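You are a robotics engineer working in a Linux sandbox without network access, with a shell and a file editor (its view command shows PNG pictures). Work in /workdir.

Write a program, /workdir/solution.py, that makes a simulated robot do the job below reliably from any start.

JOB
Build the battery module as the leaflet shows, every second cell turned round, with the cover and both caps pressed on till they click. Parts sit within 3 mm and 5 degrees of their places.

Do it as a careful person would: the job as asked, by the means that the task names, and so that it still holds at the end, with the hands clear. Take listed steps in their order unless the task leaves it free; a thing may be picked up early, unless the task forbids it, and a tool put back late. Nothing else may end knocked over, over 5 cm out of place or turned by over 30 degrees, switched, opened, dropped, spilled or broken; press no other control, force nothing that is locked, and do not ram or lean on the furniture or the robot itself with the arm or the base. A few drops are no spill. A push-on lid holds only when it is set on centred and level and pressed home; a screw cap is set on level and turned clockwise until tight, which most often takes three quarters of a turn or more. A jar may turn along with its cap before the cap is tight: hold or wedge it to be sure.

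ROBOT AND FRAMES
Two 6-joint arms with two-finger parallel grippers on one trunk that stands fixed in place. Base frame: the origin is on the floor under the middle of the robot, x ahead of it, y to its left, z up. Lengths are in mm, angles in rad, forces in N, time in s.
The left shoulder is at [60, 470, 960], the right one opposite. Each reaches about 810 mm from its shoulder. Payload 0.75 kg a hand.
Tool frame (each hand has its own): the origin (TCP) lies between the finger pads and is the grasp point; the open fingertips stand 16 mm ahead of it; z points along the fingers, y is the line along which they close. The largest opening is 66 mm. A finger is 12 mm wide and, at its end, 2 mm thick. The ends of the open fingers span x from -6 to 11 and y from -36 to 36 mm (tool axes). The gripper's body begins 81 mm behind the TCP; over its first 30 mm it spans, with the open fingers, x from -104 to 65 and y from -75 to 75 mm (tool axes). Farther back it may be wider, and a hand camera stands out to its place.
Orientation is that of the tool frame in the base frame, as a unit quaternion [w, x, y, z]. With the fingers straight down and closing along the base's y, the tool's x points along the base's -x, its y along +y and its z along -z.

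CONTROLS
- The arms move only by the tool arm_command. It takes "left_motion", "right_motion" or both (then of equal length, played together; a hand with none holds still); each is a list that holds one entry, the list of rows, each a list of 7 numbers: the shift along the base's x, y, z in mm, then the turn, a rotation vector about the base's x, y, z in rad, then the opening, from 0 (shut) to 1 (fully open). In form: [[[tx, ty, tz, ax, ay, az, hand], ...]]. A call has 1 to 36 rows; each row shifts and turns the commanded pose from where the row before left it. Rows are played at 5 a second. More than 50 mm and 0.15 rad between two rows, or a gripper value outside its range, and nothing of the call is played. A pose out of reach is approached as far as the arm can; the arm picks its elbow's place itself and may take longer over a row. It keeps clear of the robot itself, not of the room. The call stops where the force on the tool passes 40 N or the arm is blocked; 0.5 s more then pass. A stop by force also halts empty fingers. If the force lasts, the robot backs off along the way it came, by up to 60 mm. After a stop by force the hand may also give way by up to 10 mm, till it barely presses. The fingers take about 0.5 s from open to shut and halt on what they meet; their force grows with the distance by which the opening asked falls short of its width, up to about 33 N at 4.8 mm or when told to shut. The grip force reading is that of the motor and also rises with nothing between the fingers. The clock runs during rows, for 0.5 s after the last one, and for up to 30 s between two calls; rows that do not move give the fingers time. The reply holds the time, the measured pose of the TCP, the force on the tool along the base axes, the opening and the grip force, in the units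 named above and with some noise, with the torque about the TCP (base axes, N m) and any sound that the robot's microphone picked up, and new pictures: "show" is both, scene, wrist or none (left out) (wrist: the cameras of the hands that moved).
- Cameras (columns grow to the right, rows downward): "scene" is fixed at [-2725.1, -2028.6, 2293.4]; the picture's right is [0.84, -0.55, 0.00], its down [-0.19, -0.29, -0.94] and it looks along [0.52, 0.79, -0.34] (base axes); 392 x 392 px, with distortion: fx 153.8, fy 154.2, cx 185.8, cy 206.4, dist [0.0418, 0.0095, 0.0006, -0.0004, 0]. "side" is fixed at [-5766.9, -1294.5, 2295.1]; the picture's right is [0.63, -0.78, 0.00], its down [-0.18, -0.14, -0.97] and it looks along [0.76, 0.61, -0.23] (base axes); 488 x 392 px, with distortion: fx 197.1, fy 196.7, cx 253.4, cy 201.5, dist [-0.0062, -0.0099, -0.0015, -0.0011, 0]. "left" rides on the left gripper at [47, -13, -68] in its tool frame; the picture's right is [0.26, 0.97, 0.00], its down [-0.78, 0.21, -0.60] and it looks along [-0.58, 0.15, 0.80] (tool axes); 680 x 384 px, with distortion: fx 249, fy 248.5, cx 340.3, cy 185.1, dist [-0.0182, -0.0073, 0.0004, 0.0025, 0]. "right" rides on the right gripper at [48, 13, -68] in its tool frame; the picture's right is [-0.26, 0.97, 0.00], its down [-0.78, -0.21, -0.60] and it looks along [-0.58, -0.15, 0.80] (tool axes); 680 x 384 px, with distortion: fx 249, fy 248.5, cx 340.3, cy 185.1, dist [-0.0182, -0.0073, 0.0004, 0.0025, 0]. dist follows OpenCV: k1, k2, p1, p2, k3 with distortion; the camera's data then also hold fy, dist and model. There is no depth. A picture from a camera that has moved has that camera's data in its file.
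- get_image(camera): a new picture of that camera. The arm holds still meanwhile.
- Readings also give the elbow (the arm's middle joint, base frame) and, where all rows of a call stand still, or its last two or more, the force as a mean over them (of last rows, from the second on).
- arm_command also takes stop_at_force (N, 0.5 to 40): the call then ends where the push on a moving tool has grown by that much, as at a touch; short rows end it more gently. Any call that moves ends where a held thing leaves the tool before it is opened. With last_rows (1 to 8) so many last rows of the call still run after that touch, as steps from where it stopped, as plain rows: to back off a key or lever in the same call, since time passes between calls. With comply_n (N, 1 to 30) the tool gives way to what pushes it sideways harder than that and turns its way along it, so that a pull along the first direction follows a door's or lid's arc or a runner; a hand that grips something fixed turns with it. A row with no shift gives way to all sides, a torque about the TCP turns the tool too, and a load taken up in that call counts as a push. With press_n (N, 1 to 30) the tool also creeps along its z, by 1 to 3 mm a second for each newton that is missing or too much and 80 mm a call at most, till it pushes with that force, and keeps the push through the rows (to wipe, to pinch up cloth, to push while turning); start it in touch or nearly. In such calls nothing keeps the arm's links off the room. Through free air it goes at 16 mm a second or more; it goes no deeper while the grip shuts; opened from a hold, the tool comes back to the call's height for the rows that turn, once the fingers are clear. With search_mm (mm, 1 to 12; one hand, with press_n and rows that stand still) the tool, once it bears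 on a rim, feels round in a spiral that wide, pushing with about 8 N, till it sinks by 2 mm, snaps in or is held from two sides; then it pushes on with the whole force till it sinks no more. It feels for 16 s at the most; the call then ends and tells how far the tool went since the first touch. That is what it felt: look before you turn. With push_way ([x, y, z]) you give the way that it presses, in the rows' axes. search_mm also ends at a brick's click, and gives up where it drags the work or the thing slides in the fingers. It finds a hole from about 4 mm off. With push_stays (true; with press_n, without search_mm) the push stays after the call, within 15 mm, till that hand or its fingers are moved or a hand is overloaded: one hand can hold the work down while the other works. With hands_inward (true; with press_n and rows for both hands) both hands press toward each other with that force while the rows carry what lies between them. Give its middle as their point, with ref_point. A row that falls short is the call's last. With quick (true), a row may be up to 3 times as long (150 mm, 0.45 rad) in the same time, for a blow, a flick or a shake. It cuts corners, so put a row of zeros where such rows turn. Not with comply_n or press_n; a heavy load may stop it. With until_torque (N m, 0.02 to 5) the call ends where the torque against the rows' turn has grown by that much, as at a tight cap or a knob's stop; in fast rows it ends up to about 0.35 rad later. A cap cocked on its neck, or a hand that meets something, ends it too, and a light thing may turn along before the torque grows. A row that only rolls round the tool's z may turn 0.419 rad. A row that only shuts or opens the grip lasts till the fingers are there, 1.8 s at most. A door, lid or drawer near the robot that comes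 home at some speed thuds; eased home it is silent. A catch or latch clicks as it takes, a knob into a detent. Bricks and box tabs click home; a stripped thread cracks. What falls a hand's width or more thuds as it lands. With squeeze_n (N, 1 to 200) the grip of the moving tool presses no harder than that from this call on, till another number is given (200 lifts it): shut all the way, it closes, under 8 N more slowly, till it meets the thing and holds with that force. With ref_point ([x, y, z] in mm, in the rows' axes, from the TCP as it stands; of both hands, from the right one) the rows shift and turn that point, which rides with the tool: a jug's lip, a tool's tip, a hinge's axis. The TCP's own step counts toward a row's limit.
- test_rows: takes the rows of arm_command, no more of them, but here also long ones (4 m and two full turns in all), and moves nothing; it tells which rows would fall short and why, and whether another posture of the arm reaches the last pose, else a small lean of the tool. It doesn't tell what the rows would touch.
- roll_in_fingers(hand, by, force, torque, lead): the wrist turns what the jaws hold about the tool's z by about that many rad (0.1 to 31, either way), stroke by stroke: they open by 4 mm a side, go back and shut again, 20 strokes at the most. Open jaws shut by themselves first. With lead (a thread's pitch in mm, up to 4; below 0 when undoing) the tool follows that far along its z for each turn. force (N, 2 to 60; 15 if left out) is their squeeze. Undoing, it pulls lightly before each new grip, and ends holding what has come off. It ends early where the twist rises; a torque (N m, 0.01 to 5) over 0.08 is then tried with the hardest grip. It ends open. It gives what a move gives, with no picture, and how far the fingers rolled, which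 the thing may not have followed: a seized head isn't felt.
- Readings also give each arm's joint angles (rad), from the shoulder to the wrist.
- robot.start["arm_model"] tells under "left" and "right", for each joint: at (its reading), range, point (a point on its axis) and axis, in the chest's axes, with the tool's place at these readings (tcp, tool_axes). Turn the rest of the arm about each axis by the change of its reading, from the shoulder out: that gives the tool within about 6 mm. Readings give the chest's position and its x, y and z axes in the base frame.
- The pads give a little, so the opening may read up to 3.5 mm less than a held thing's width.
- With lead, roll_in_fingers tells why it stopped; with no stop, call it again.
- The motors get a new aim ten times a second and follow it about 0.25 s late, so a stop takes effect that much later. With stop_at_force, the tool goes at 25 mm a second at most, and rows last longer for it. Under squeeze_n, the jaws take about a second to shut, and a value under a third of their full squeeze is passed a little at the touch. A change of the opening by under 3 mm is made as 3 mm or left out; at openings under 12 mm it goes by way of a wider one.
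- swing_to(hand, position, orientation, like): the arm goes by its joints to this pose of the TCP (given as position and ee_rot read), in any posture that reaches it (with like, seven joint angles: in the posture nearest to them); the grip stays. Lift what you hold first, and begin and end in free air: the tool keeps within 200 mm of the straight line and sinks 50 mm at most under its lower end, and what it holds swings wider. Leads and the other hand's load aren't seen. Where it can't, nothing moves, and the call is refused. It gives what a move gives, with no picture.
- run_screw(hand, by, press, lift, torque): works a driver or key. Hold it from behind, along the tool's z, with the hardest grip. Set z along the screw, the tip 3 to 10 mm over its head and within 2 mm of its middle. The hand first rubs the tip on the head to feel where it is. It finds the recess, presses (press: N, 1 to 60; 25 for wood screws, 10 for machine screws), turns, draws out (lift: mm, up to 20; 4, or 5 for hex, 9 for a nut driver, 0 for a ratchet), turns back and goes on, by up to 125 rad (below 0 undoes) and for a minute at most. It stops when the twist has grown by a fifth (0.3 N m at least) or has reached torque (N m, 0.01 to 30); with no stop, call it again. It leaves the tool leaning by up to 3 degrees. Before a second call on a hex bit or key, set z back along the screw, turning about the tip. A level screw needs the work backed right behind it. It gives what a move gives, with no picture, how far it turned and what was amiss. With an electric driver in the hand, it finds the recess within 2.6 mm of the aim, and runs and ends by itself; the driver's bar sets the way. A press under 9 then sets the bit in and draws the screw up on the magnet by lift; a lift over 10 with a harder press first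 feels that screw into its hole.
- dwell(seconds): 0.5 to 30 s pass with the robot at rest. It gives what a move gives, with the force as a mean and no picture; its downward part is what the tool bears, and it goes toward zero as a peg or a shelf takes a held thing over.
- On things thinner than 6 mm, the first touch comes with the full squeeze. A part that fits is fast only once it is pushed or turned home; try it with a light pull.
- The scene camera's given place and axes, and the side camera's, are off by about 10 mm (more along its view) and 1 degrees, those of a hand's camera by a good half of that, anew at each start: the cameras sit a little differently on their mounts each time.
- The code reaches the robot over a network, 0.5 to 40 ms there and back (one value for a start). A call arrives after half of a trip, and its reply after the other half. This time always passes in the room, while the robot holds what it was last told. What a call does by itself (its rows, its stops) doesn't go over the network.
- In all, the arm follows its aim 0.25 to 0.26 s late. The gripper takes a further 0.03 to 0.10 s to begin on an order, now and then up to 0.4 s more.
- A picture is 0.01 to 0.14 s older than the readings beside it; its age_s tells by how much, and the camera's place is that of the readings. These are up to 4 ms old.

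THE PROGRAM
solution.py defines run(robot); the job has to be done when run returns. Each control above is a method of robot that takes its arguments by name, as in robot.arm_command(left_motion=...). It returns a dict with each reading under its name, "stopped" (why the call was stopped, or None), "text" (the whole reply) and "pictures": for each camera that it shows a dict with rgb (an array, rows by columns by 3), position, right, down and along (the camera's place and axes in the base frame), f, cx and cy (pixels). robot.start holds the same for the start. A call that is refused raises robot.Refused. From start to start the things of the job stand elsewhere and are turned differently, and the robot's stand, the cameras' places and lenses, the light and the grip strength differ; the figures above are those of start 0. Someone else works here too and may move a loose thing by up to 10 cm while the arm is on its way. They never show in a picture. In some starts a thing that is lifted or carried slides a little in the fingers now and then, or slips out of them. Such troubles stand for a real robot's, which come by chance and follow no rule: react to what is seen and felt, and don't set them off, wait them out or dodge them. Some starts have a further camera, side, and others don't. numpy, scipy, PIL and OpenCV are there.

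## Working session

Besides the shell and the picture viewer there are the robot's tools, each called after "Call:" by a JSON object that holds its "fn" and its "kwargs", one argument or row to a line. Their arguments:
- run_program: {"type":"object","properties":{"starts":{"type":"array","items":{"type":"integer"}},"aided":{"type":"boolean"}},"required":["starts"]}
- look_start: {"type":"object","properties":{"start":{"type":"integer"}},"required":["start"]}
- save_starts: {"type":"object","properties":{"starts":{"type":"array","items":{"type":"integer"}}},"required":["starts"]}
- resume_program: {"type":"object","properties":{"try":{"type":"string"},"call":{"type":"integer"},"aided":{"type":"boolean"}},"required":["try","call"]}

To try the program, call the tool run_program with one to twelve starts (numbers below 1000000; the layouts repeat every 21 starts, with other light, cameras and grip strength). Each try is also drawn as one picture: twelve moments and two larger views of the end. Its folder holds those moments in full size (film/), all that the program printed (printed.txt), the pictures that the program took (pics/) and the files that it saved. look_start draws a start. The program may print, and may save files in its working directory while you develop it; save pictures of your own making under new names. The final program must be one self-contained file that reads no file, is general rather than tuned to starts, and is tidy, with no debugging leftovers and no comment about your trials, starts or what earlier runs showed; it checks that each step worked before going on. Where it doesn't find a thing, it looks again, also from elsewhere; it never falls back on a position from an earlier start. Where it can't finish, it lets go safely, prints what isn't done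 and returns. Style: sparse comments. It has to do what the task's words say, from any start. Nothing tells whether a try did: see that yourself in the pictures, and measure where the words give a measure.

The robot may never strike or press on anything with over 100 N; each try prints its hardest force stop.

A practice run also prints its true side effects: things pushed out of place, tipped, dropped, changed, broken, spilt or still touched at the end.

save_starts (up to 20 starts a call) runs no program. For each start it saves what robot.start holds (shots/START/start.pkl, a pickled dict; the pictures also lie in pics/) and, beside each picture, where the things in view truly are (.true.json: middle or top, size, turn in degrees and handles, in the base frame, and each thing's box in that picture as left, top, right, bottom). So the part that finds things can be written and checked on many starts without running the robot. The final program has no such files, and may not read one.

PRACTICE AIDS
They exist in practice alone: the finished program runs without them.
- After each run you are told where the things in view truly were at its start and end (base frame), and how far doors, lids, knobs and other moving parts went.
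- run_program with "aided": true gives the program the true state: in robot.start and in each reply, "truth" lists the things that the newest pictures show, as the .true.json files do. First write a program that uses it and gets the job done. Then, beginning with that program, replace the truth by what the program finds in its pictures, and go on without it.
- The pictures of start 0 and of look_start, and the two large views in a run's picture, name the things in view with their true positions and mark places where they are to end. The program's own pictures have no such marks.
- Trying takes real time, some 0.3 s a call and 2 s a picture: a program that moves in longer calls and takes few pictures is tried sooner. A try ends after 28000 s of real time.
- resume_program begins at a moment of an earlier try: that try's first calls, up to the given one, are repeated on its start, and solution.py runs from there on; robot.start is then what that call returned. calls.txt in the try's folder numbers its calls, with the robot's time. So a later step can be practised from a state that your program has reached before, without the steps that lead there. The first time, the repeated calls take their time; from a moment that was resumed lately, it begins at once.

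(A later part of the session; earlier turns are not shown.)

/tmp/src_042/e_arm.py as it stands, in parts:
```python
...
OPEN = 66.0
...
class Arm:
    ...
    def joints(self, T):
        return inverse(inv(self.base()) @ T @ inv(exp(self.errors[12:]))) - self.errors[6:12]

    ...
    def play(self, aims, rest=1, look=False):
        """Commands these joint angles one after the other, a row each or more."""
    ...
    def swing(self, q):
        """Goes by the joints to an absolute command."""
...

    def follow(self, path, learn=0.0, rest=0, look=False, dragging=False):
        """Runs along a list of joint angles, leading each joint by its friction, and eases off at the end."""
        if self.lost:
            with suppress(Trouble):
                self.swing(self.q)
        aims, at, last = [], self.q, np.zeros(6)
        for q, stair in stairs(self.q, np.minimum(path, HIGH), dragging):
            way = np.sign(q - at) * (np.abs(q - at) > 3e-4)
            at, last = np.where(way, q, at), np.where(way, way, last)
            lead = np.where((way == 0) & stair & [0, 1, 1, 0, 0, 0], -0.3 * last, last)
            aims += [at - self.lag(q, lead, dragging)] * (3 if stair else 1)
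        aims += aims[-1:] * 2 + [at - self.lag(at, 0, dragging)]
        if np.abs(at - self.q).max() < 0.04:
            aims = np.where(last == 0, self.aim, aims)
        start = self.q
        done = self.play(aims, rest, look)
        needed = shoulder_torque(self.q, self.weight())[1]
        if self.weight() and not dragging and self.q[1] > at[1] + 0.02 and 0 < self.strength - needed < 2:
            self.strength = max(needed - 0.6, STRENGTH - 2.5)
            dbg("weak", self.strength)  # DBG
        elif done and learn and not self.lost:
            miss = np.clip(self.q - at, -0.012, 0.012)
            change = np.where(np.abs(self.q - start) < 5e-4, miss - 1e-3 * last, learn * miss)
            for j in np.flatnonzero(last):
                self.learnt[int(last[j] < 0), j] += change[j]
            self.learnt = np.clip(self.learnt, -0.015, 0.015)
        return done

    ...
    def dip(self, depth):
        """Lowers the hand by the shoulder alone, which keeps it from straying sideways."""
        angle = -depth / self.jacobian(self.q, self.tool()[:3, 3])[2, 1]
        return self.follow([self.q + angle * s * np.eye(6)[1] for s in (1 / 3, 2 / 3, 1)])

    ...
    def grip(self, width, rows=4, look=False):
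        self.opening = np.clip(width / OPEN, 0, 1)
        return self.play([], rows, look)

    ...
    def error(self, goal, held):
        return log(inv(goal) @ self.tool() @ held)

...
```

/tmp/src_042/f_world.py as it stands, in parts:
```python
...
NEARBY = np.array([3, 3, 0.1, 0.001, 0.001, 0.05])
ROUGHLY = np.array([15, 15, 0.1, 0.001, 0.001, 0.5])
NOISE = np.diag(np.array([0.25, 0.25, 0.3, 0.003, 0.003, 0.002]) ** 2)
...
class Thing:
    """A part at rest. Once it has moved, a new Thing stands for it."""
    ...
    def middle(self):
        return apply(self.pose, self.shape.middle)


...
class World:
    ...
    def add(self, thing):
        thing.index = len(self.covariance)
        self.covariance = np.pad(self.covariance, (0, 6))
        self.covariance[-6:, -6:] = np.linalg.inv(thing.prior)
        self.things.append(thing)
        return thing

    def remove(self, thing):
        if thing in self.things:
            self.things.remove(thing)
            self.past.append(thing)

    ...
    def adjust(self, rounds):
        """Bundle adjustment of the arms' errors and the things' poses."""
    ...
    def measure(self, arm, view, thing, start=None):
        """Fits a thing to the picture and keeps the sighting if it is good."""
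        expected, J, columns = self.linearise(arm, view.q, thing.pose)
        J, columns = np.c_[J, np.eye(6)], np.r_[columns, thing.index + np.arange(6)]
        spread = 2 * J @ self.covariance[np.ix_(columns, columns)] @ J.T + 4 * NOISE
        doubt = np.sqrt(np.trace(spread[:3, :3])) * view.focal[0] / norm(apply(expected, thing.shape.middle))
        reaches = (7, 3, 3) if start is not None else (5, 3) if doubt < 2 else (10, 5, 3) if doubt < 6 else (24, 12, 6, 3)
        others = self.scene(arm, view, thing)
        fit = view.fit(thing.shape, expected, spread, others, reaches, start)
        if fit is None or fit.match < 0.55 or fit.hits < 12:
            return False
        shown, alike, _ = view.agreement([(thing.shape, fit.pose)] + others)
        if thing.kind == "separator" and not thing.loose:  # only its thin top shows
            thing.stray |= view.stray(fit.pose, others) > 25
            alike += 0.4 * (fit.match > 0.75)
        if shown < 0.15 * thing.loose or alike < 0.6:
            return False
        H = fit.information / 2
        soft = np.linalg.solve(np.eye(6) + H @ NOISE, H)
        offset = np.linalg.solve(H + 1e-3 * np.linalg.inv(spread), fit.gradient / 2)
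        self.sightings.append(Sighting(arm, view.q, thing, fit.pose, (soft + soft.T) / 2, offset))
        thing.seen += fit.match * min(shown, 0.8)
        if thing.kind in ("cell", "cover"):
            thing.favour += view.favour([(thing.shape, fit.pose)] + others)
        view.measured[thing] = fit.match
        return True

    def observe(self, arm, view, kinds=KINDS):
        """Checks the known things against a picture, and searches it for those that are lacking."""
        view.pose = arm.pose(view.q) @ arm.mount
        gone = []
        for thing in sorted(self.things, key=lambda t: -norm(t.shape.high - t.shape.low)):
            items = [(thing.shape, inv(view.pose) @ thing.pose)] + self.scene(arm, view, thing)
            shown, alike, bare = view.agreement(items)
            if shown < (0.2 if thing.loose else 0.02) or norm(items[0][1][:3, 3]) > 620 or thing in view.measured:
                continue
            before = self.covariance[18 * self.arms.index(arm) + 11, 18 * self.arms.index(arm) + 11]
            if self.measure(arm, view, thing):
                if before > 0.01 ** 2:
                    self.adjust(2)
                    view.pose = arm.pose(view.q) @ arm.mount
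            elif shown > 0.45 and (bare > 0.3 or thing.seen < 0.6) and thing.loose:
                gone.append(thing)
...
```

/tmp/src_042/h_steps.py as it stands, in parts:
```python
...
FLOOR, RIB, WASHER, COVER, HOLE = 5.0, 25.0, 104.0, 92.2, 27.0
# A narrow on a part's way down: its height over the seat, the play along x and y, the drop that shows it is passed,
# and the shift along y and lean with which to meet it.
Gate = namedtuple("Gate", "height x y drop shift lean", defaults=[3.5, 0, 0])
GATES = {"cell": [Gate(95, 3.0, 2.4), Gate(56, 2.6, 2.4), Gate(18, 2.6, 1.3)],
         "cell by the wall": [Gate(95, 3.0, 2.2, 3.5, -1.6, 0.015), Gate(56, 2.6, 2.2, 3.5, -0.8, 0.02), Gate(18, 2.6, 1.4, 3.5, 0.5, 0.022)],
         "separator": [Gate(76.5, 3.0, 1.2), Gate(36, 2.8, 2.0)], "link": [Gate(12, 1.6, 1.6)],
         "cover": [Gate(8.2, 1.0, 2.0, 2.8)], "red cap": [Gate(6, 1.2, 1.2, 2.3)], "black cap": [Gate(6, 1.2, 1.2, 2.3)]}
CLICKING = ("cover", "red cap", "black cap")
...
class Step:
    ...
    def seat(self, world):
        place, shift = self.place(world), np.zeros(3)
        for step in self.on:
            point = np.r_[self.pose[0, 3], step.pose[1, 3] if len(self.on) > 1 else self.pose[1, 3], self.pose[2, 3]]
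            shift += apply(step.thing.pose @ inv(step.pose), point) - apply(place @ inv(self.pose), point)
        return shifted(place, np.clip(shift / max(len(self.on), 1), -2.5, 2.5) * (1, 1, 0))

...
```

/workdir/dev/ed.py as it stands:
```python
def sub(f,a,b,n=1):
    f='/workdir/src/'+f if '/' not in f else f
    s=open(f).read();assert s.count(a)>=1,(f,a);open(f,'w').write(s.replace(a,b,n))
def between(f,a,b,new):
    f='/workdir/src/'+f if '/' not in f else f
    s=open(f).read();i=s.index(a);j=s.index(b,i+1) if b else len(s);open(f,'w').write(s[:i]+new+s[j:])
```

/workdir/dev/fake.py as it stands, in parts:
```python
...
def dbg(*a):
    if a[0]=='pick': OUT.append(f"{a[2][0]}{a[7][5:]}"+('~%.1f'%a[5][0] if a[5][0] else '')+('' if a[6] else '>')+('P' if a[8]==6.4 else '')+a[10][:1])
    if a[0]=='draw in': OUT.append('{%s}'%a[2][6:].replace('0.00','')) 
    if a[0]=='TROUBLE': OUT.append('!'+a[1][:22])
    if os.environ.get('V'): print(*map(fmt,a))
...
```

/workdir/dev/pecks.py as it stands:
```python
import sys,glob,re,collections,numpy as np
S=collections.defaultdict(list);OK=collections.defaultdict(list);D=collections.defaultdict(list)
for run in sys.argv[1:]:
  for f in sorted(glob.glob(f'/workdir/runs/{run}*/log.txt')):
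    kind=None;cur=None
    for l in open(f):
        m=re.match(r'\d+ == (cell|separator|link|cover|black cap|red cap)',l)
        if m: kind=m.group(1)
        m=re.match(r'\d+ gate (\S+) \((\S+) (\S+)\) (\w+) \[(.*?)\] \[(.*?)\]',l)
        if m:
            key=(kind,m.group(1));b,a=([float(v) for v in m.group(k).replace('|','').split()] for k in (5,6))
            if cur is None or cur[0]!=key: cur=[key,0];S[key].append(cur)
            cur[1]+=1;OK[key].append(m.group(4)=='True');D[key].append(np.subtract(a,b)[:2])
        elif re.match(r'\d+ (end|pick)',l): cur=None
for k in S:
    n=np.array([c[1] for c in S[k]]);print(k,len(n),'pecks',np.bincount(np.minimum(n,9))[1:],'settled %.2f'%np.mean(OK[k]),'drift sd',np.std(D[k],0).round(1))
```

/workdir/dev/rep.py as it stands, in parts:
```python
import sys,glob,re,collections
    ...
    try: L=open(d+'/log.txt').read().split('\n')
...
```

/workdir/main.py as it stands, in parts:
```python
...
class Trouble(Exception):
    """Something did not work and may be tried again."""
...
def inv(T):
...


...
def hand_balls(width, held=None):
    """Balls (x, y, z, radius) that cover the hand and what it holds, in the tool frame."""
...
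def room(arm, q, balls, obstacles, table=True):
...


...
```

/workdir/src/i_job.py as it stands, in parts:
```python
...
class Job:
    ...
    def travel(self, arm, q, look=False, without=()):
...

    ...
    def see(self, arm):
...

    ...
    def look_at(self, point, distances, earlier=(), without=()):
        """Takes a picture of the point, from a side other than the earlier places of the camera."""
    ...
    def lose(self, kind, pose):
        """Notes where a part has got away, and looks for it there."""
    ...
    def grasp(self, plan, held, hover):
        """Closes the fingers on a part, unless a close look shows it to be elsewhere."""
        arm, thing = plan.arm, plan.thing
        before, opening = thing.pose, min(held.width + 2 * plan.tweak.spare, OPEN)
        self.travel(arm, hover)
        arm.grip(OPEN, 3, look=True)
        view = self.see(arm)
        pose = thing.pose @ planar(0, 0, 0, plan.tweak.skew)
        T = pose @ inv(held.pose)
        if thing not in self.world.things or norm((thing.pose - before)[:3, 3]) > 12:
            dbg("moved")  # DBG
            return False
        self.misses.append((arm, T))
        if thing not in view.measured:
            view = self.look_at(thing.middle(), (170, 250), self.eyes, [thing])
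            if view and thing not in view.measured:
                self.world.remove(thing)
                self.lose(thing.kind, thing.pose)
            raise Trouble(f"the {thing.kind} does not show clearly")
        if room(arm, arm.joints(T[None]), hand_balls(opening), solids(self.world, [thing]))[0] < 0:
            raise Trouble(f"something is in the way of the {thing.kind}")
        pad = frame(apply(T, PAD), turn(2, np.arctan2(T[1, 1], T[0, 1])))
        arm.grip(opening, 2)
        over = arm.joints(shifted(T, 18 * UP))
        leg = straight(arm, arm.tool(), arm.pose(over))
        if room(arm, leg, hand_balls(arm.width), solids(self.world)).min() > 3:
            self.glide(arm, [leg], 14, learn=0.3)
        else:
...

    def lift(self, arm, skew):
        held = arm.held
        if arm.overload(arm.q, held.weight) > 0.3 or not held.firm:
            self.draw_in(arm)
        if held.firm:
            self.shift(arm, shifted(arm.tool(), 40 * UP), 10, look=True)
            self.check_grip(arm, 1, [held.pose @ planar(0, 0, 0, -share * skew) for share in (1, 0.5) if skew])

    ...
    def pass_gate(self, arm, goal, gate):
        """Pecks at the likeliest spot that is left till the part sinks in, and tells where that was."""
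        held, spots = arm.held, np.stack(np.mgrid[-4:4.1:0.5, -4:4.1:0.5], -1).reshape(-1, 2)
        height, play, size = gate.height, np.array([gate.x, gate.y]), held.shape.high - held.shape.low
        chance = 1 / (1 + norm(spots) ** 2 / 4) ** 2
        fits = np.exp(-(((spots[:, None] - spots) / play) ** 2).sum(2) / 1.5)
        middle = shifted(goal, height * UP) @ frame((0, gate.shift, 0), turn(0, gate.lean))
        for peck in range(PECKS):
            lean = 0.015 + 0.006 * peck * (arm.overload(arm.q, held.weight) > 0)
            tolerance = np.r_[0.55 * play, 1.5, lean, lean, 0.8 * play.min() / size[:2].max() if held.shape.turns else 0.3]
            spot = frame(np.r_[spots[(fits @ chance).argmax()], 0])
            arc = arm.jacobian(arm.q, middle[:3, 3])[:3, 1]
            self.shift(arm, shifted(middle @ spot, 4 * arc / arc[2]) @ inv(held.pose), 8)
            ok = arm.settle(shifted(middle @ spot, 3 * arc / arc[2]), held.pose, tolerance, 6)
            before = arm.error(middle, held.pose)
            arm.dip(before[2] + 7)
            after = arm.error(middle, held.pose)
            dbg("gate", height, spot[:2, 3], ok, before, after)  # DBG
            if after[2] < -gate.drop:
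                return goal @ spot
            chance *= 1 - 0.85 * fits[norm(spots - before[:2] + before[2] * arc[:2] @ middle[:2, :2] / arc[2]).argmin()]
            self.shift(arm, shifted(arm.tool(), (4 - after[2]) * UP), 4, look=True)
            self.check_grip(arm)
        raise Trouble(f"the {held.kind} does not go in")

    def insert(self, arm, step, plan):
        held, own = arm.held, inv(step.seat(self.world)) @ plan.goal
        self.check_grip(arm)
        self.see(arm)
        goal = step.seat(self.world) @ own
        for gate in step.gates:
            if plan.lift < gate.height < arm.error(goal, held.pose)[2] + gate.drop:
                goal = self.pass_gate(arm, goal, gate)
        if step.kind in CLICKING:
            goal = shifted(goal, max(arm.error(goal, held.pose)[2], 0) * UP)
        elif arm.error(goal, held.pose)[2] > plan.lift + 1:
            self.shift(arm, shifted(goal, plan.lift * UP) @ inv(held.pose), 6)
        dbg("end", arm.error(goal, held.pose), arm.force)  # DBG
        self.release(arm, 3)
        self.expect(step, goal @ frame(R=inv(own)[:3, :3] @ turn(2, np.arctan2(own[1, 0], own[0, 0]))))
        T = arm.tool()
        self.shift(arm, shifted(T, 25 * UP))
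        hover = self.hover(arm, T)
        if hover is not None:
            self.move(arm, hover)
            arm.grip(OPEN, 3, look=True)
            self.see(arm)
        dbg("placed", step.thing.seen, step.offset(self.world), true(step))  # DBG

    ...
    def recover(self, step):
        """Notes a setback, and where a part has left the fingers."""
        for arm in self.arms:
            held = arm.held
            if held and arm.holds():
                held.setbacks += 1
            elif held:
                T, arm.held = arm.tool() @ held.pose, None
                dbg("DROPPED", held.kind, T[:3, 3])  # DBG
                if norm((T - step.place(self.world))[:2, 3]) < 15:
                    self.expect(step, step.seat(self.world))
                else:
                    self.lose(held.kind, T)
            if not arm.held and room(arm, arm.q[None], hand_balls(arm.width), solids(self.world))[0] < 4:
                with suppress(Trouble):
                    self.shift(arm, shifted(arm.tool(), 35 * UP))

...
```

View /tmp/m.png

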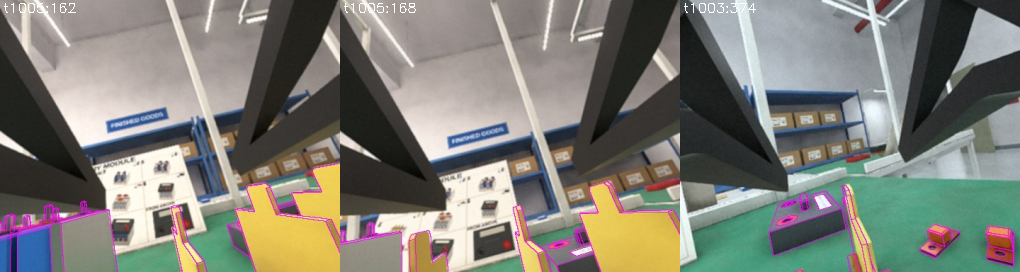

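```bash
cd /workdir; python3 - <<'EOF'
import sys;sys.path.insert(0,'dev')
from ed import *
sub('f_world.py','if shown < 0.15 * thing.loose or','if shown < 0.08 * thing.loose or')
sub('f_world.py','shown < (0.2 if thing.loose else 0.02)','shown < (0.1 if thing.loose else 0.02)')
sub('f_world.py','ROUGHLY = np.array','NUDGED = np.array([3, 3, 0.3, 0.02, 0.02, 0.05])\nROUGHLY = np.array')
between('i_job.py','        self.misses.append((arm, T))\n        if thing not in view.measured:','        if room(arm, arm.joints(T[None]), hand_balls(opening)','''        self.misses.append((arm, T))
        if thing not in view.measured:
            self.refind(arm, view, thing)
            raise Trouble(f"the {thing.kind} does not show as expected")
''')
sub('i_job.py','''    def lift(self, arm, skew):''','''    def refind(self, arm, view, thing):
        """Allows for a part having been nudged; if it still does not fit, here or from elsewhere, it is searched for."""
        self.world.remove(thing)
        thing = self.world.add(Thing(thing.kind, thing.pose, NUDGED))
        if self.world.measure(arm, view, thing):
            self.misses.pop()
            return self.world.adjust(2)
        view = self.look_at(thing.middle(), (170, 250), self.eyes, [thing])
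        if view and thing not in view.measured:
            self.world.remove(thing)
            self.lose(thing.kind, thing.pose)

    def lift(self, arm, skew):''')
sub('i_job.py','''        self.travel(arm, hover)
        arm.grip(OPEN, 3, look=True)
        view = self.see(arm)
        pose =''','''        self.travel(arm, hover)
        arm.anchor()
        arm.grip(OPEN, 3, look=True)
        view = self.see(arm)
        pose =''')
sub('e_arm.py','''    def follow(self, path,''','''    def anchor(self):
        """Commands the present posture afresh, since shifts add up to a drift and a stop resets the command."""
        with suppress(Trouble):
            self.swing(self.q)

    def follow(self, path,''')
sub('e_arm.py','''        if self.lost:
            with suppress(Trouble):
                self.swing(self.q)
''','''        if self.lost:
            self.anchor()
''')
sub('i_job.py','''            after = arm.error(middle, held.pose)
            dbg("gate", height, spot[:2, 3], ok, before, after)  # DBG
            if after[2] < -gate.drop:
                return goal @ spot
''','''            after = arm.error(middle, held.pose)
            if gate.snug and after[2] > -gate.drop:
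                dbg("snug", after)  # DBG
                arm.dip(14)
                after = arm.error(middle, held.pose)
            dbg("gate", height, spot[:2, 3], ok, before, after)  # DBG
            if after[2] < -gate.drop + 0.6 * peck * gate.snug or gate.snug and peck == 4:
                return goal @ spot
''')
sub('i_job.py','''        held, own = arm.held, inv(step.seat(self.world)) @ plan.goal
''','''        held, own = arm.held, inv(step.seat(self.world)) @ plan.goal
        if held.setbacks and not held.weight:
            arm.anchor()
            arm.play([], look=True)
''')
between('h_steps.py','# A narrow on','         "separator": [Gate(76.5','''# A narrow on a part's way down: its height over the seat, the play along x and y, the drop that shows it is passed,
# and the shift along y and lean with which to meet it. In a snug one the part rubs, and may be let go to find its way.
Gate = namedtuple("Gate", "height x y drop shift lean snug", defaults=[3.5, 0, 0, False])
GATES = {"cell": [Gate(95, 3.0, 2.4), Gate(56, 2.6, 2.4), Gate(18, 2.6, 1.3, snug=True)],
         "cell by the wall": [Gate(95, 3.0, 2.2, 3.5, -1.6, 0.015), Gate(56, 2.6, 2.2, 3.5, -0.8, 0.02),
                              Gate(18, 2.6, 1.4, 3.5, 0.5, 0.022, True)],
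''')
EOF
python3 dev/build.py; sed -n 1,60p dev/fake.py
```

```text
"""offline kinematic dry run of the whole job from a run's first checkpoint: fake.py mode seeds run..  (mode: plain, move, lie)"""
import sys;sys.path.insert(0,'/workdir/dev')
from shim import *
import shim
from data import ck
OUT=[];CUR={}
def dbg(*a):
    if a[0]=='pick': OUT.append(f"{a[2][0]}{a[7][5:]}"+('~%.1f'%a[5][0] if a[5][0] else '')+('' if a[6] else '>')+('P' if a[8]==6.4 else '')+a[10][:1])
    if a[0]=='draw in': OUT.append('{%s}'%a[2][6:].replace('0.00','')) 
    if a[0]=='TROUBLE': OUT.append('!'+a[1][:22])
    if os.environ.get('V'): print(*map(fmt,a))
main.dbg=dbg;main.snap=main.checkpoint=lambda *a:None;main.true=lambda s:''
def follow(s,path,learn=0,rest=0,look=False,dragging=False):
    path=np.array(path);P=np.vstack([s.q,path])
    if path[:,2].min()<0.58 and CUR.get('warn')!='q':OUT.append('[q2 %.2f]'%path[:,2].min());CUR['warn']='q'
    over=s.overload(P[1:],s.weight())*(np.diff(P[:,1])<-1e-3)
    if not dragging and over.max()>1.6: OUT.append('[over %.1f]'%over.max())
    g=room(s,path,hand_balls(s.width,None),solids(CUR['job'].world,CUR.get('skip',[]))).min()
    if g<-4: OUT.append('[hit %.0f]'%g)
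    s.q=np.minimum(path[-1],HIGH);CUR['calls']+=1;return True
def grip(s,width,rows=4,look=False):
    s.width=min(width,66) if width else CUR.pop('w',0);return True
class V: pass
def see(s,arm):
    v=V();v.measured=set(s.world.things);v.pose=arm.tool()@arm.mount;v.bare=np.zeros(s.world.mat.shape,bool);return v
_g=Job.grasp
def grasp(s,plan,held,hover): CUR['w']=held.width;return _g(s,plan,held,hover)
def lean(s,q,tip,f): s.snaps+=1;s.q=q;return True
_d=Arm.dip
def dip(s,d):
    if s.width==0: return True
    return _d(s,d if s.held else 2)
_p=Job.press
def press(s,step): CUR['skip']=[step.thing];_p(s,step);s.expect(step,step.seat(s.world));return True
Arm.follow,Arm.grip,Arm.play,Arm.lean,Arm.dip=follow,grip,lambda s,*a,**k:True,lean,dip
Job.see,Job.check_grip,Job.inspect,Job.grasp,Job.press=see,lambda *a,**k:None,lambda *a:True,grasp,press
def nohunt(s,kind,n=0): raise Stuck('lacking '+kind)
Job.hunt=nohunt
def load(run):
    job=pickle.load(open(sorted(glob.glob(f'/workdir/runs/{run}/ck/*'))[0],'rb'))[1];job.steps=leaflet_steps();job.eyes=[];job.world.fallen=set()
    last=ck(run+'/ck/*')
    for t in job.world.things: t.shape=SHAPES[t.kind];t.stray=False;t.spotted=0
    for k in job.world.lacking():
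        for t in last.world.past+last.world.things:
            if t.kind==k and t.loose and k in job.world.lacking() and t.seen>0.3 and all(norm((t.pose-u.pose)[:2,3])>25 for u in job.world.things): job.world.add(Thing(k,t.pose))
    return job
def disturb(job,mode,rng):
    w=job.world;c=[t for t in w.things if t.loose and t.kind not in('stand','separator')] if mode=='move' else w.all(mode[4:] or 'cell')
    t=c[rng.integers(len(c))];w.remove(t)
    for _ in range(500):
        a=rng.uniform(0,7);d=rng.uniform(40,100)*np.array([np.cos(a),np.sin(a),0]);P=shifted(t.pose,d)
        if mode!='move':
            yaw=np.arctan2(t.pose[1,0],t.pose[0,0])+rng.normal(0,.3 if t.kind=='cell' else 2)+np.pi*rng.integers(2)
            P=planar(*(t.pose[:2,3]+d[:2]*(1 if t.kind!='separator' else 1.6)),0,yaw)@rest_pose(t.kind,FALLS[t.kind][int(os.environ.get('R',0))])
        if clearance(P[None],part_balls(t.kind),solids(w),False)[0]>12 and w.on_table(apply(P,t.shape.vertices)[:,:2]).all() and min(norm(P[:2,3]-p[:2]) for p in SHOULDER.values())<720: break
    w.add(Thing(t.kind,P));return t.kind,P[:2,3].astype(int)
if __name__=='__main__':
  mode,seeds=sys.argv[1],range(*map(int,sys.argv[2].split(':')))
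  for run in sys.argv[3:]:
    for seed in seeds:
```

```bash
cd /workdir; python3 - <<'EOF'
import sys;sys.path.insert(0,'dev')
from ed import *
sub('i_job.py','''        if held.setbacks and not held.weight:
            arm.anchor()
            arm.play([], look=True)
''','')
sub('i_job.py','''                held.setbacks += 1
''','''                held.setbacks += 1
                arm.anchor()
''')
sub('/workdir/dev/fake.py','def nohunt','Arm.anchor=lambda s:None\ndef nohunt')
sub('/workdir/dev/fake.py','v.measured=set(s.world.things)','v.measured=dict.fromkeys(s.world.things,1)')
EOF
python3 dev/build.py; cd dev; Q=1 python3 fake.py plain 0:1 1005 2>&1 | tail -5; cp -r ../src /tmp/src_044
```

```text
1005 L18 0 ok l50, l65, l50 {} [over 2.6], l50~-0.5> {} r50, r70, r55, r55, r0> l45, r45, r40, r20> r55, l30, l45, 71s
```

Call:
{"fn": "run_program", "kwargs": {
  "starts": [2016,2017,2018,2019,2020,2021,2026,2034],
  "aided": true
}}

```text
start 2016: the program ran to its end; ended at 1439 s after 469 calls; force stops 0; side effects: none; picture: runs/044_start2016/film.png
truly, at the start (base frame, mm): slim prismatic cell middle [449.0, -65.0, 795.0], turned -32.0 degrees; slim prismatic cell middle [677.0, 109.0, 795.0], turned -117.0 degrees; slim prismatic cell middle [436.0, 177.0, 795.0], turned -96.0 degrees; slim prismatic cell middle [605.0, 213.0, 795.0], turned -159.0 degrees; cell separator middle [592.0, -257.0, 792.0], turned -115.0 degrees; push-on link middle [524.0, -452.0, 748.0], turned 65.0 degrees; cell separator middle [566.0, -311.0, 792.0], turned -115.0 degrees; push-on link middle [518.0, -602.0, 748.0], turned -163.0 degrees; cell separator middle [540.0, -366.0, 792.0], turned -115.0 degrees; push-on link middle [305.0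, -344.0, 748.0], turned -25.0 degrees; module cover middle [780.0, -486.0, 765.0], turned 38.0 degrees; black terminal cap middle [532.0, 250.0, 751.0], turned 69.0 degrees; red terminal cap middle [567.0, 347.0, 751.0], turned -137.0 degrees; module case middle [555.0, -100.0, 798.0], turned -90.0 degrees
truly, at the end (base frame, mm): slim prismatic cell middle [556.0, -50.0, 808.0], turned -90.0 degrees; slim prismatic cell middle [555.0, -150.0, 808.0], turned 90.0 degrees; slim prismatic cell middle [556.0, -117.0, 808.0], turned -90.0 degrees; slim prismatic cell middle [555.0, -84.0, 808.0], turned 90.0 degrees; cell separator middle [554.0, -66.0, 819.0], turned -90.0 degrees; cell separator middle [555.0, -101.0, 819.0], turned -90.0 degrees; cell separator middle [556.0, -133.0, 819.0], turned -90.0 degrees; module cover middle [555.0, -100.0, 866.0], turned -90.0 degrees; red terminal cap middle [525.0, -150.0, 878.0], turned 163.0 degrees; separator stand middle [565.0, -313.0, 755.0], turned -116.0 degrees
finished

start 2017: the program ran to its end; ended at 1456 s after 507 calls; force stops 0; side effects: none; picture: runs/044_start2017/film.png
truly, at the start (base frame, mm): slim prismatic cell middle [448.0, -62.0, 795.0], turned 31.0 degrees; slim prismatic cell middle [513.0, 94.0, 795.0], turned 57.0 degrees; slim prismatic cell middle [610.0, 181.0, 795.0], turned 83.0 degrees; slim prismatic cell middle [394.0, 146.0, 795.0], turned -175.0 degrees; cell separator middle [480.0, -228.0, 792.0], turned -93.0 degrees; push-on link middle [727.0, -321.0, 748.0], turned 35.0 degrees; cell separator middle [477.0, -288.0, 792.0], turned -93.0 degrees; push-on link middle [567.0, -427.0, 748.0], turned 78.0 degrees; cell separator middle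 [474.0, -348.0, 792.0], turned -93.0 degrees; push-on link middle [632.0, -469.0, 748.0], turned 59.0 degrees; module cover middle [698.0, -186.0, 765.0], turned 82.0 degrees; black terminal cap middle [644.0, 350.0, 751.0], turned 110.0 degrees; red terminal cap middle [589.0, 379.0, 751.0], turned 125.0 degrees; separator stand middle [477.0, -288.0, 755.0], turned -93.0 degrees; module case middle [555.0, -100.0, 798.0], turned -90.0 degrees
truly, at the end (base frame, mm): slim prismatic cell middle [555.0, -50.0, 808.0], turned -90.0 degrees; slim prismatic cell middle [554.0, -84.0, 808.0], turned 90.0 degrees; slim prismatic cell middle [554.0, -117.0, 808.0], turned -90.0 degrees; cell separator middle [554.0, -67.0, 819.0], turned -90.0 degrees; cell separator middle [555.0, -100.0, 819.0], turned 90.0 degrees; module cover middle [554.0, -100.0, 866.0], turned -90.0 degrees; red terminal cap middle [524.0, -150.0, 878.0], turned 95.0 degrees; separator stand middle [477.0, -290.0, 755.0], turned -94.0 degrees
finished

start 2018: the program ran to its end; ended at 1363 s after 459 calls; force stops 0; side effects: none; picture: runs/044_start2018/film.png
truly, at the start (base frame, mm): slim prismatic cell middle [291.0, -44.0, 795.0], turned -170.0 degrees; slim prismatic cell middle [414.0, 171.0, 795.0], turned 43.0 degrees; slim prismatic cell middle [615.0, 115.0, 795.0], turned -75.0 degrees; slim prismatic cell middle [495.0, 346.0, 795.0], turned 4.0 degrees; cell separator middle [399.0, -161.0, 792.0], turned -77.0 degrees; push-on link middle [591.0, -476.0, 748.0], turned 100.0 degrees; cell separator middle [412.0, -219.0, 792.0], turned -77.0 degrees; push-on link middle [314.0, -385.0, 748.0], turned -85.0 degrees; cell separator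 middle [425.0, -278.0, 792.0], turned -77.0 degrees; push-on link middle [380.0, -383.0, 748.0], turned -127.0 degrees; module cover middle [580.0, -231.0, 765.0], turned -55.0 degrees; black terminal cap middle [468.0, 482.0, 751.0], turned -20.0 degrees; red terminal cap middle [676.0, 283.0, 751.0], turned -38.0 degrees; module case middle [455.0, 0.0, 798.0], turned -90.0 degrees; separator stand middle [412.0, -219.0, 755.0], turned -77.0 degrees
truly, at the end (base frame, mm): slim prismatic cell middle [455.0, -17.0, 808.0], turned -90.0 degrees; slim prismatic cell middle [455.0, 16.0, 808.0], turned 90.0 degrees; slim prismatic cell middle [454.0, -50.0, 808.0], turned 90.0 degrees; module cover middle [454.0, 0.0, 866.0], turned -90.0 degrees; black terminal cap middle [424.0, 49.0, 878.0], turned 161.0 degrees; red terminal cap middle [424.0, -50.0, 878.0], turned -68.0 degrees; separator stand middle [412.0, -219.0, 755.0], turned -78.0 degrees
finished

start 2019: the program ran to its end; ended at 1536 s after 556 calls; force stops 0; side effects: none; picture: runs/044_start2019/film.png
truly, at the start (base frame, mm): slim prismatic cell middle [704.0, -182.0, 795.0], turned 41.0 degrees; slim prismatic cell middle [595.0, 159.0, 795.0], turned -161.0 degrees; slim prismatic cell middle [491.0, 113.0, 795.0], turned -170.0 degrees; slim prismatic cell middle [435.0, 243.0, 795.0], turned 31.0 degrees; cell separator middle [540.0, -313.0, 792.0], turned -80.0 degrees; push-on link middle [518.0, -537.0, 748.0], turned -90.0 degrees; cell separator middle [551.0, -372.0, 792.0], turned -80.0 degrees; push-on link middle [386.0, -331.0, 748.0], turned 18.0 degrees; cell separator middle [562.0, -431.0, 792.0], turned -80.0 degrees; push-on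 link middle [433.0, -460.0, 748.0], turned 56.0 degrees; module cover middle [760.0, -400.0, 765.0], turned -133.0 degrees; black terminal cap middle [524.0, 362.0, 751.0], turned 180.0 degrees; red terminal cap middle [560.0, 423.0, 751.0], turned 134.0 degrees; module case middle [555.0, -100.0, 798.0], turned -90.0 degrees; separator stand middle [551.0, -372.0, 755.0], turned -80.0 degrees
truly, at the end (base frame, mm): slim prismatic cell middle [555.0, -150.0, 808.0], turned 90.0 degrees; slim prismatic cell middle [554.0, -84.0, 808.0], turned 90.0 degrees; slim prismatic cell middle [555.0, -117.0, 808.0], turned -90.0 degrees; slim prismatic cell middle [555.0, -50.0, 808.0], turned -90.0 degrees; cell separator middle [556.0, -67.0, 819.0], turned -90.0 degrees; cell separator middle [556.0, -133.0, 819.0], turned -90.0 degrees; cell separator middle [556.0, -101.0, 819.0], turned -90.0 degrees; module cover middle [555.0, -100.0, 866.0], turned -90.0 degrees; black terminal cap middle [525.0, -50.0, 878.0], turned 58.0 degrees; red terminal cap middle [525.0, -149.0, 878.0], turned 74.0 degrees; separator stand middle [551.0, -372.0, 755.0], turned -80.0 degrees
finished

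start 2020: the program ran to its end; ended at 1400 s after 461 calls; force stops 0; side effects: none; picture: runs/044_start2020/film.png
truly, at the start (base frame, mm): slim prismatic cell middle [349.0, -73.0, 795.0], turned 22.0 degrees; slim prismatic cell middle [560.0, 134.0, 795.0], turned -2.0 degrees; slim prismatic cell middle [362.0, 105.0, 795.0], turned 27.0 degrees; slim prismatic cell middle [480.0, 248.0, 795.0], turned -3.0 degrees; cell separator middle [448.0, -280.0, 792.0], turned -83.0 degrees; push-on link middle [742.0, -471.0, 748.0], turned 155.0 degrees; cell separator middle [455.0, -339.0, 792.0], turned -83.0 degrees; push-on link middle [411.0, -167.0, 748.0], turned 173.0 degrees; cell separator middle [463.0, -399.0, 792.0], turned -83.0 degrees; push-on link middle [664.0, -485.0, 748.0], turned -168.0 degrees; module cover middle [645.0, -345.0, 765.0], turned 101.0 degrees; black terminal cap middle [416.0, 285.0, 751.0], turned 76.0 degrees; red terminal cap middle [470.0, 380.0, 751.0], turned 176.0 degrees; module case middle [505.0, -100.0, 798.0], turned -90.0 degrees; separator stand middle [455.0, -339.0, 755.0], turned -83.0 degrees
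truly, at the end (base frame, mm): slim prismatic cell middle [504.0, -50.0, 808.0], turned -90.0 degrees; slim prismatic cell middle [504.0, -150.0, 808.0], turned 90.0 degrees; slim prismatic cell middle [504.0, -117.0, 808.0], turned -90.0 degrees; slim prismatic cell middle [504.0, -83.0, 808.0], turned 90.0 degrees; cell separator middle [505.0, -66.0, 819.0], turned -90.0 degrees; cell separator middle [504.0, -101.0, 819.0], turned -90.0 degrees; cell separator middle [506.0, -133.0, 819.0], turned -90.0 degrees; module cover middle [504.0, -100.0, 866.0], turned -90.0 degrees; black terminal cap middle [475.0, -50.0, 878.0], turned -69.0 degrees; red terminal cap middle [474.0, -149.0, 878.0], turned 24.0 degrees; separator stand middle [455.0, -339.0, 755.0], turned -83.0 degrees
finished

start 2021: the program ran to its end; ended at 1397 s after 470 calls; force stops 0; side effects: none; picture: runs/044_start2021/film.png
truly, at the start (base frame, mm): slim prismatic cell middle [415.0, -47.0, 795.0], turned -22.0 degrees; slim prismatic cell middle [497.0, 90.0, 795.0], turned -19.0 degrees; slim prismatic cell middle [395.0, 143.0, 795.0], turned -73.0 degrees; slim prismatic cell middle [454.0, 264.0, 795.0], turned -76.0 degrees; cell separator middle [516.0, -249.0, 792.0], turned -84.0 degrees; push-on link middle [415.0, -242.0, 748.0], turned -114.0 degrees; cell separator middle [523.0, -309.0, 792.0], turned -84.0 degrees; push-on link middle [432.0, -389.0, 748.0], turned 78.0 degrees; cell separator middle [529.0, -369.0, 792.0], turned -84.0 degrees; push-on link middle [579.0, -453.0, 748.0], turned -118.0 degrees; module cover middle [728.0, -311.0, 765.0], turned -77.0 degrees; black terminal cap middle [558.0, 156.0, 751.0], turned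 -37.0 degrees; red terminal cap middle [505.0, 408.0, 751.0], turned 15.0 degrees; module case middle [555.0, -100.0, 798.0], turned -90.0 degrees; separator stand middle [523.0, -309.0, 755.0], turned -84.0 degrees
truly, at the end (base frame, mm): slim prismatic cell middle [555.0, -51.0, 808.0], turned -90.0 degrees; slim prismatic cell middle [554.0, -150.0, 808.0], turned 90.0 degrees; slim prismatic cell middle [555.0, -117.0, 808.0], turned -90.0 degrees; slim prismatic cell middle [554.0, -84.0, 808.0], turned 90.0 degrees; cell separator middle [555.0, -68.0, 819.0], turned -90.0 degrees; cell separator middle [554.0, -100.0, 819.0], turned -90.0 degrees; cell separator middle [556.0, -134.0, 819.0], turned -90.0 degrees; module cover middle [555.0, -100.0, 866.0], turned -90.0 degrees; black terminal cap middle [525.0, -51.0, 878.0], turned -2.0 degrees; red terminal cap middle [525.0, -150.0, 878.0], turned -161.0 degrees; separator stand middle [523.0, -309.0, 755.0], turned -84.0 degrees
finished

start 2026: the program ran to its end; ended at 1858 s after 610 calls; force stops 0; side effects: none; picture: runs/044_start2026/film.png
truly, at the start (base frame, mm): slim prismatic cell middle [501.0, 123.0, 795.0], turned -8.0 degrees; slim prismatic cell middle [621.0, 133.0, 795.0], turned -9.0 degrees; slim prismatic cell middle [625.0, 215.0, 795.0], turned -91.0 degrees; slim prismatic cell middle [465.0, 273.0, 795.0], turned 53.0 degrees; cell separator middle [533.0, -227.0, 792.0], turned -99.0 degrees; cell separator middle [524.0, -287.0, 792.0], turned -99.0 degrees; push-on link middle [655.0, -172.0, 748.0], turned -142.0 degrees; cell separator middle [514.0, -346.0, 792.0], turned -99.0 degrees; push-on link middle [545.0, -443.0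, 748.0], turned 177.0 degrees; module cover middle [754.0, -366.0, 765.0], turned 158.0 degrees; red terminal cap middle [478.0, 361.0, 751.0], turned -82.0 degrees; separator stand middle [524.0, -287.0, 755.0], turned -99.0 degrees; module case middle [605.0, -50.0, 798.0], turned -90.0 degrees
truly, at the end (base frame, mm): slim prismatic cell middle [605.0, -67.0, 808.0], turned -90.0 degrees; slim prismatic cell middle [604.0, -100.0, 808.0], turned 90.0 degrees; slim prismatic cell middle [604.0, 0.0, 808.0], turned -90.0 degrees; module cover middle [604.0, -50.0, 866.0], turned -90.0 degrees; red terminal cap middle [574.0, -99.0, 878.0], turned -171.0 degrees; separator stand middle [523.0, -288.0, 755.0], turned -100.0 degrees
finished

start 2034: the program ran to its end; ended at 1565 s after 495 calls; force stops 1, the hardest at 40 N; side effects: none; picture: runs/044_start2034/film.png
truly, at the start (base frame, mm): slim prismatic cell middle [618.0, 193.0, 795.0], turned 120.0 degrees; slim prismatic cell middle [449.0, 180.0, 795.0], turned -137.0 degrees; slim prismatic cell middle [720.0, 323.0, 795.0], turned -29.0 degrees; slim prismatic cell middle [509.0, 360.0, 795.0], turned -11.0 degrees; cell separator middle [487.0, -156.0, 792.0], turned -83.0 degrees; push-on link middle [398.0, -298.0, 748.0], turned 176.0 degrees; cell separator middle [494.0, -215.0, 792.0], turned -83.0 degrees; push-on link middle [609.0, -145.0, 748.0], turned 149.0 degrees; cell separator middle [502.0, -275.0, 792.0], turned -83.0 degrees; push-on link middle [349.0, -382.0, 748.0], turned 152.0 degrees; module cover middle [655.0, -313.0, 765.0], turned 94.0 degrees; black terminal cap middle [434.0, 530.0, 751.0], turned 168.0 degrees; red terminal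 cap middle [555.0, 472.0, 751.0], turned -72.0 degrees; module case middle [555.0, 0.0, 798.0], turned -90.0 degrees; separator stand middle [494.0, -215.0, 755.0], turned -83.0 degrees
truly, at the end (base frame, mm): slim prismatic cell middle [554.0, 17.0, 808.0], turned 90.0 degrees; slim prismatic cell middle [554.0, -17.0, 808.0], turned -90.0 degrees; slim prismatic cell middle [554.0, -50.0, 808.0], turned 90.0 degrees; slim prismatic cell middle [554.0, 50.0, 808.0], turned -90.0 degrees; cell separator middle [553.0, -1.0, 819.0], turned -90.0 degrees; cell separator middle [553.0, -34.0, 819.0], turned -90.0 degrees; module cover middle [554.0, 0.0, 866.0], turned -90.0 degrees; black terminal cap middle [524.0, 50.0, 878.0], turned -130.0 degrees; red terminal cap middle [525.0, -49.0, 878.0], turned 145.0 degrees; separator stand middle [494.0, -216.0, 755.0], turned -83.0 degrees
finished
```

```bash
cd /workdir; python3 dev/rep.py 044; python3 dev/pecks.py 044; grep -B6 -A6 "40 N" runs/044_start2034/log.txt | cut -c1-150 | head -20; grep -h "snug" -A1 runs/044*/log.txt | cut -c1-130 | head -20
```

```text
## 044_start2016 FINISHED | 455 == red cap t=1401 cpu=136 442MB gates 24
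    setdownx5@61,111,158,355
## 044_start2017 FINISHED | 491 == red cap t=1412 cpu=145 454MB gates 29
    setdownx5@66,119,162,371; slip?x2@84,369
## 044_start2018 FINISHED | 442 == red cap t=1318 cpu=125 273MB gates 27
    setdownx1@143
## 044_start2019 FINISHED | 540 == red cap t=1496 cpu=146 433MB gates 33
    setdownx5@33,78,127,173; slip?x5@424,424,442,455; the black cap does not go inx1@473
## 044_start2020 FINISHED | 442 == red cap t=1352 cpu=124 302MB gates 26
    setdownx2@91,144; slip?x4@142,358,394,394
## 044_start2021 FINISHED | 456 == red cap t=1360 cpu=155 425MB gates 27
    setdownx5@65,109,123,168; slip?x5@79,136,136,247
## 044_start2026 FINISHED | 593 == red cap t=1813 cpu=163 397MB gates 42
    setdownx6@33,78,124,170; slip?x2@181,431; the black cap does not go inx2@468,506; movedx3@519,525,530; huntx3@521,527,532
## 044_start2034 FINISHED | 478 == red cap t=1514 cpu=134 388MB gates 27
    F40x1@93; slip?x3@138,157,274; setdownx3@143,256,386
('cell', '95') 32 pecks [31  1] settled 1.00 drift sd [1.6 1.4]
('cell', '56') 32 pecks [28  4] settled 0.97 drift sd [1.5 1.9]
('cell', '18') 32 pecks [32] settled 0.94 drift sd [1.3 1.4]
('separator', '76.50') 24 pecks [18  3  3] settled 0.85 drift sd [1.6 1.4]
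('separator', '36') 24 pecks [24] settled 1.00 drift sd [2. 2.]
('link', '12') 24 pecks [23  1] settled 0.96 drift sd [1.2 1.2]
('cover', '8.20') 8 pecks [7 1] settled 0.78 drift sd [0.6 0.9]
('black cap', '6') 9 pecks [6 1 0 0 0 0 0 0 2] settled 0.97 drift sd [0.5 0.5]
('red cap', '6') 8 pecks [7 1] settled 0.89 drift sd [0.6 0.3]
87 width 27.70 [0.8 0.5 -0.7 | 0.3 0.1 0.3]
87 draw in [2, 30, 4, 14] aside 0.00 (0.9 1.1) (0.7 1.5)
90 drawn [-0.4 -1.9 -0.2 | -0.2 -0.1 0.2] (-3.6 3.2 -6.2)
91 grip 0.75 288 [-0.8 0.7 0.5 | 0.5 -0.1 0.1] 27.70
91 == cell 2 t=304 cpu=30 291MB
91 place cell 2 (551.6 13.5 752.9) cost 3.9 15.50 True over 2.6 q2 0.81
93   # arm_command stopped in row 27 (left hand): the force on the tool passed its limit at 40 N (the readings are from after the stop); the commanded
93 TROUBLE stopped in row 27 (left hand): the force on the tool passed its limit at 40 N (the readings are from
94 == cell 2 t=320 cpu=30 291MB
94 place cell 2 (551.6 13.5 752.9) cost 3.9 15.50 True over 2.6 q2 0.81
95 == above t=322 cpu=30 291MB
95 grip 0.68 227 [-0.1 -0.2 0.1 | -0.0 0.1 0.2] 27.70
100 gate 95 (0.0 0.0) True [-1.3 -0.6 4.1 | -0.3 -0.2 0.2] [-0.8 -0.9 -5.8 | -0.6 -0.6 0.3]
104 gate 56 (0.0 0.0) True [-0.5 -0.5 1.7 | -0.3 -0.1 -0.1] [-0.2 -1.5 -3.2 | -0.4 -0.3 0.1]
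133 snug [-0.5 -0.5 -1.3 | -0.3 -0.3 -0.3]
134 gate 18 (0.0 0.0) True [-1.2 -0.0 3.0 | -0.1 -0.1 -0.0] [0.6 -0.0 -9.7 | 0.1 -0.6 -0.2]
--
45 snug [-0.1 -0.9 -3.4 | -0.2 0.4 0.1]
46 gate 18 (0.0 0.0) True [0.7 0.4 3.7 | -0.1 -0.1 0.4] [-0.5 -1.5 -8.3 | -0.3 0.5 -0.1]
--
140 snug [-1.0 -0.3 -3.2 | -0.1 -0.2 -0.2]
141 gate 18 (0.0 0.0) True [-1.1 -0.0 1.9 | -0.0 -0.1 -0.0] [0.6 0.8 -9.7 | 0.3 -0.5 -0.3]
--
90 snug [-1.9 -0.5 -2.1 | -0.3 0.2 -0.1]
91 gate 18 (0.0 0.0) True [-0.4 1.1 2.4 | -0.0 -0.0 0.1] [-2.3 -1.3 -9.2 | -0.7 0.4 -0.2]
--
47 snug [-0.3 -0.8 -3.4 | -0.3 0.3 -0.1]
48 gate 18 (0.0 0.0) True [0.8 0.5 4.0 | 0.1 -0.0 -0.2] [-0.5 -1.0 -6.1 | -0.3 0.5 -0.2]
--
115 snug [-0.5 -1.1 -0.3 | -0.5 -0.3 0.1]
116 gate 18 (0.0 0.0) False [0.2 -2.0 -2.8 | -0.5 -0.4 0.0] [-0.2 -1.0 -6.0 | -0.8 -0.6 0.1]
```

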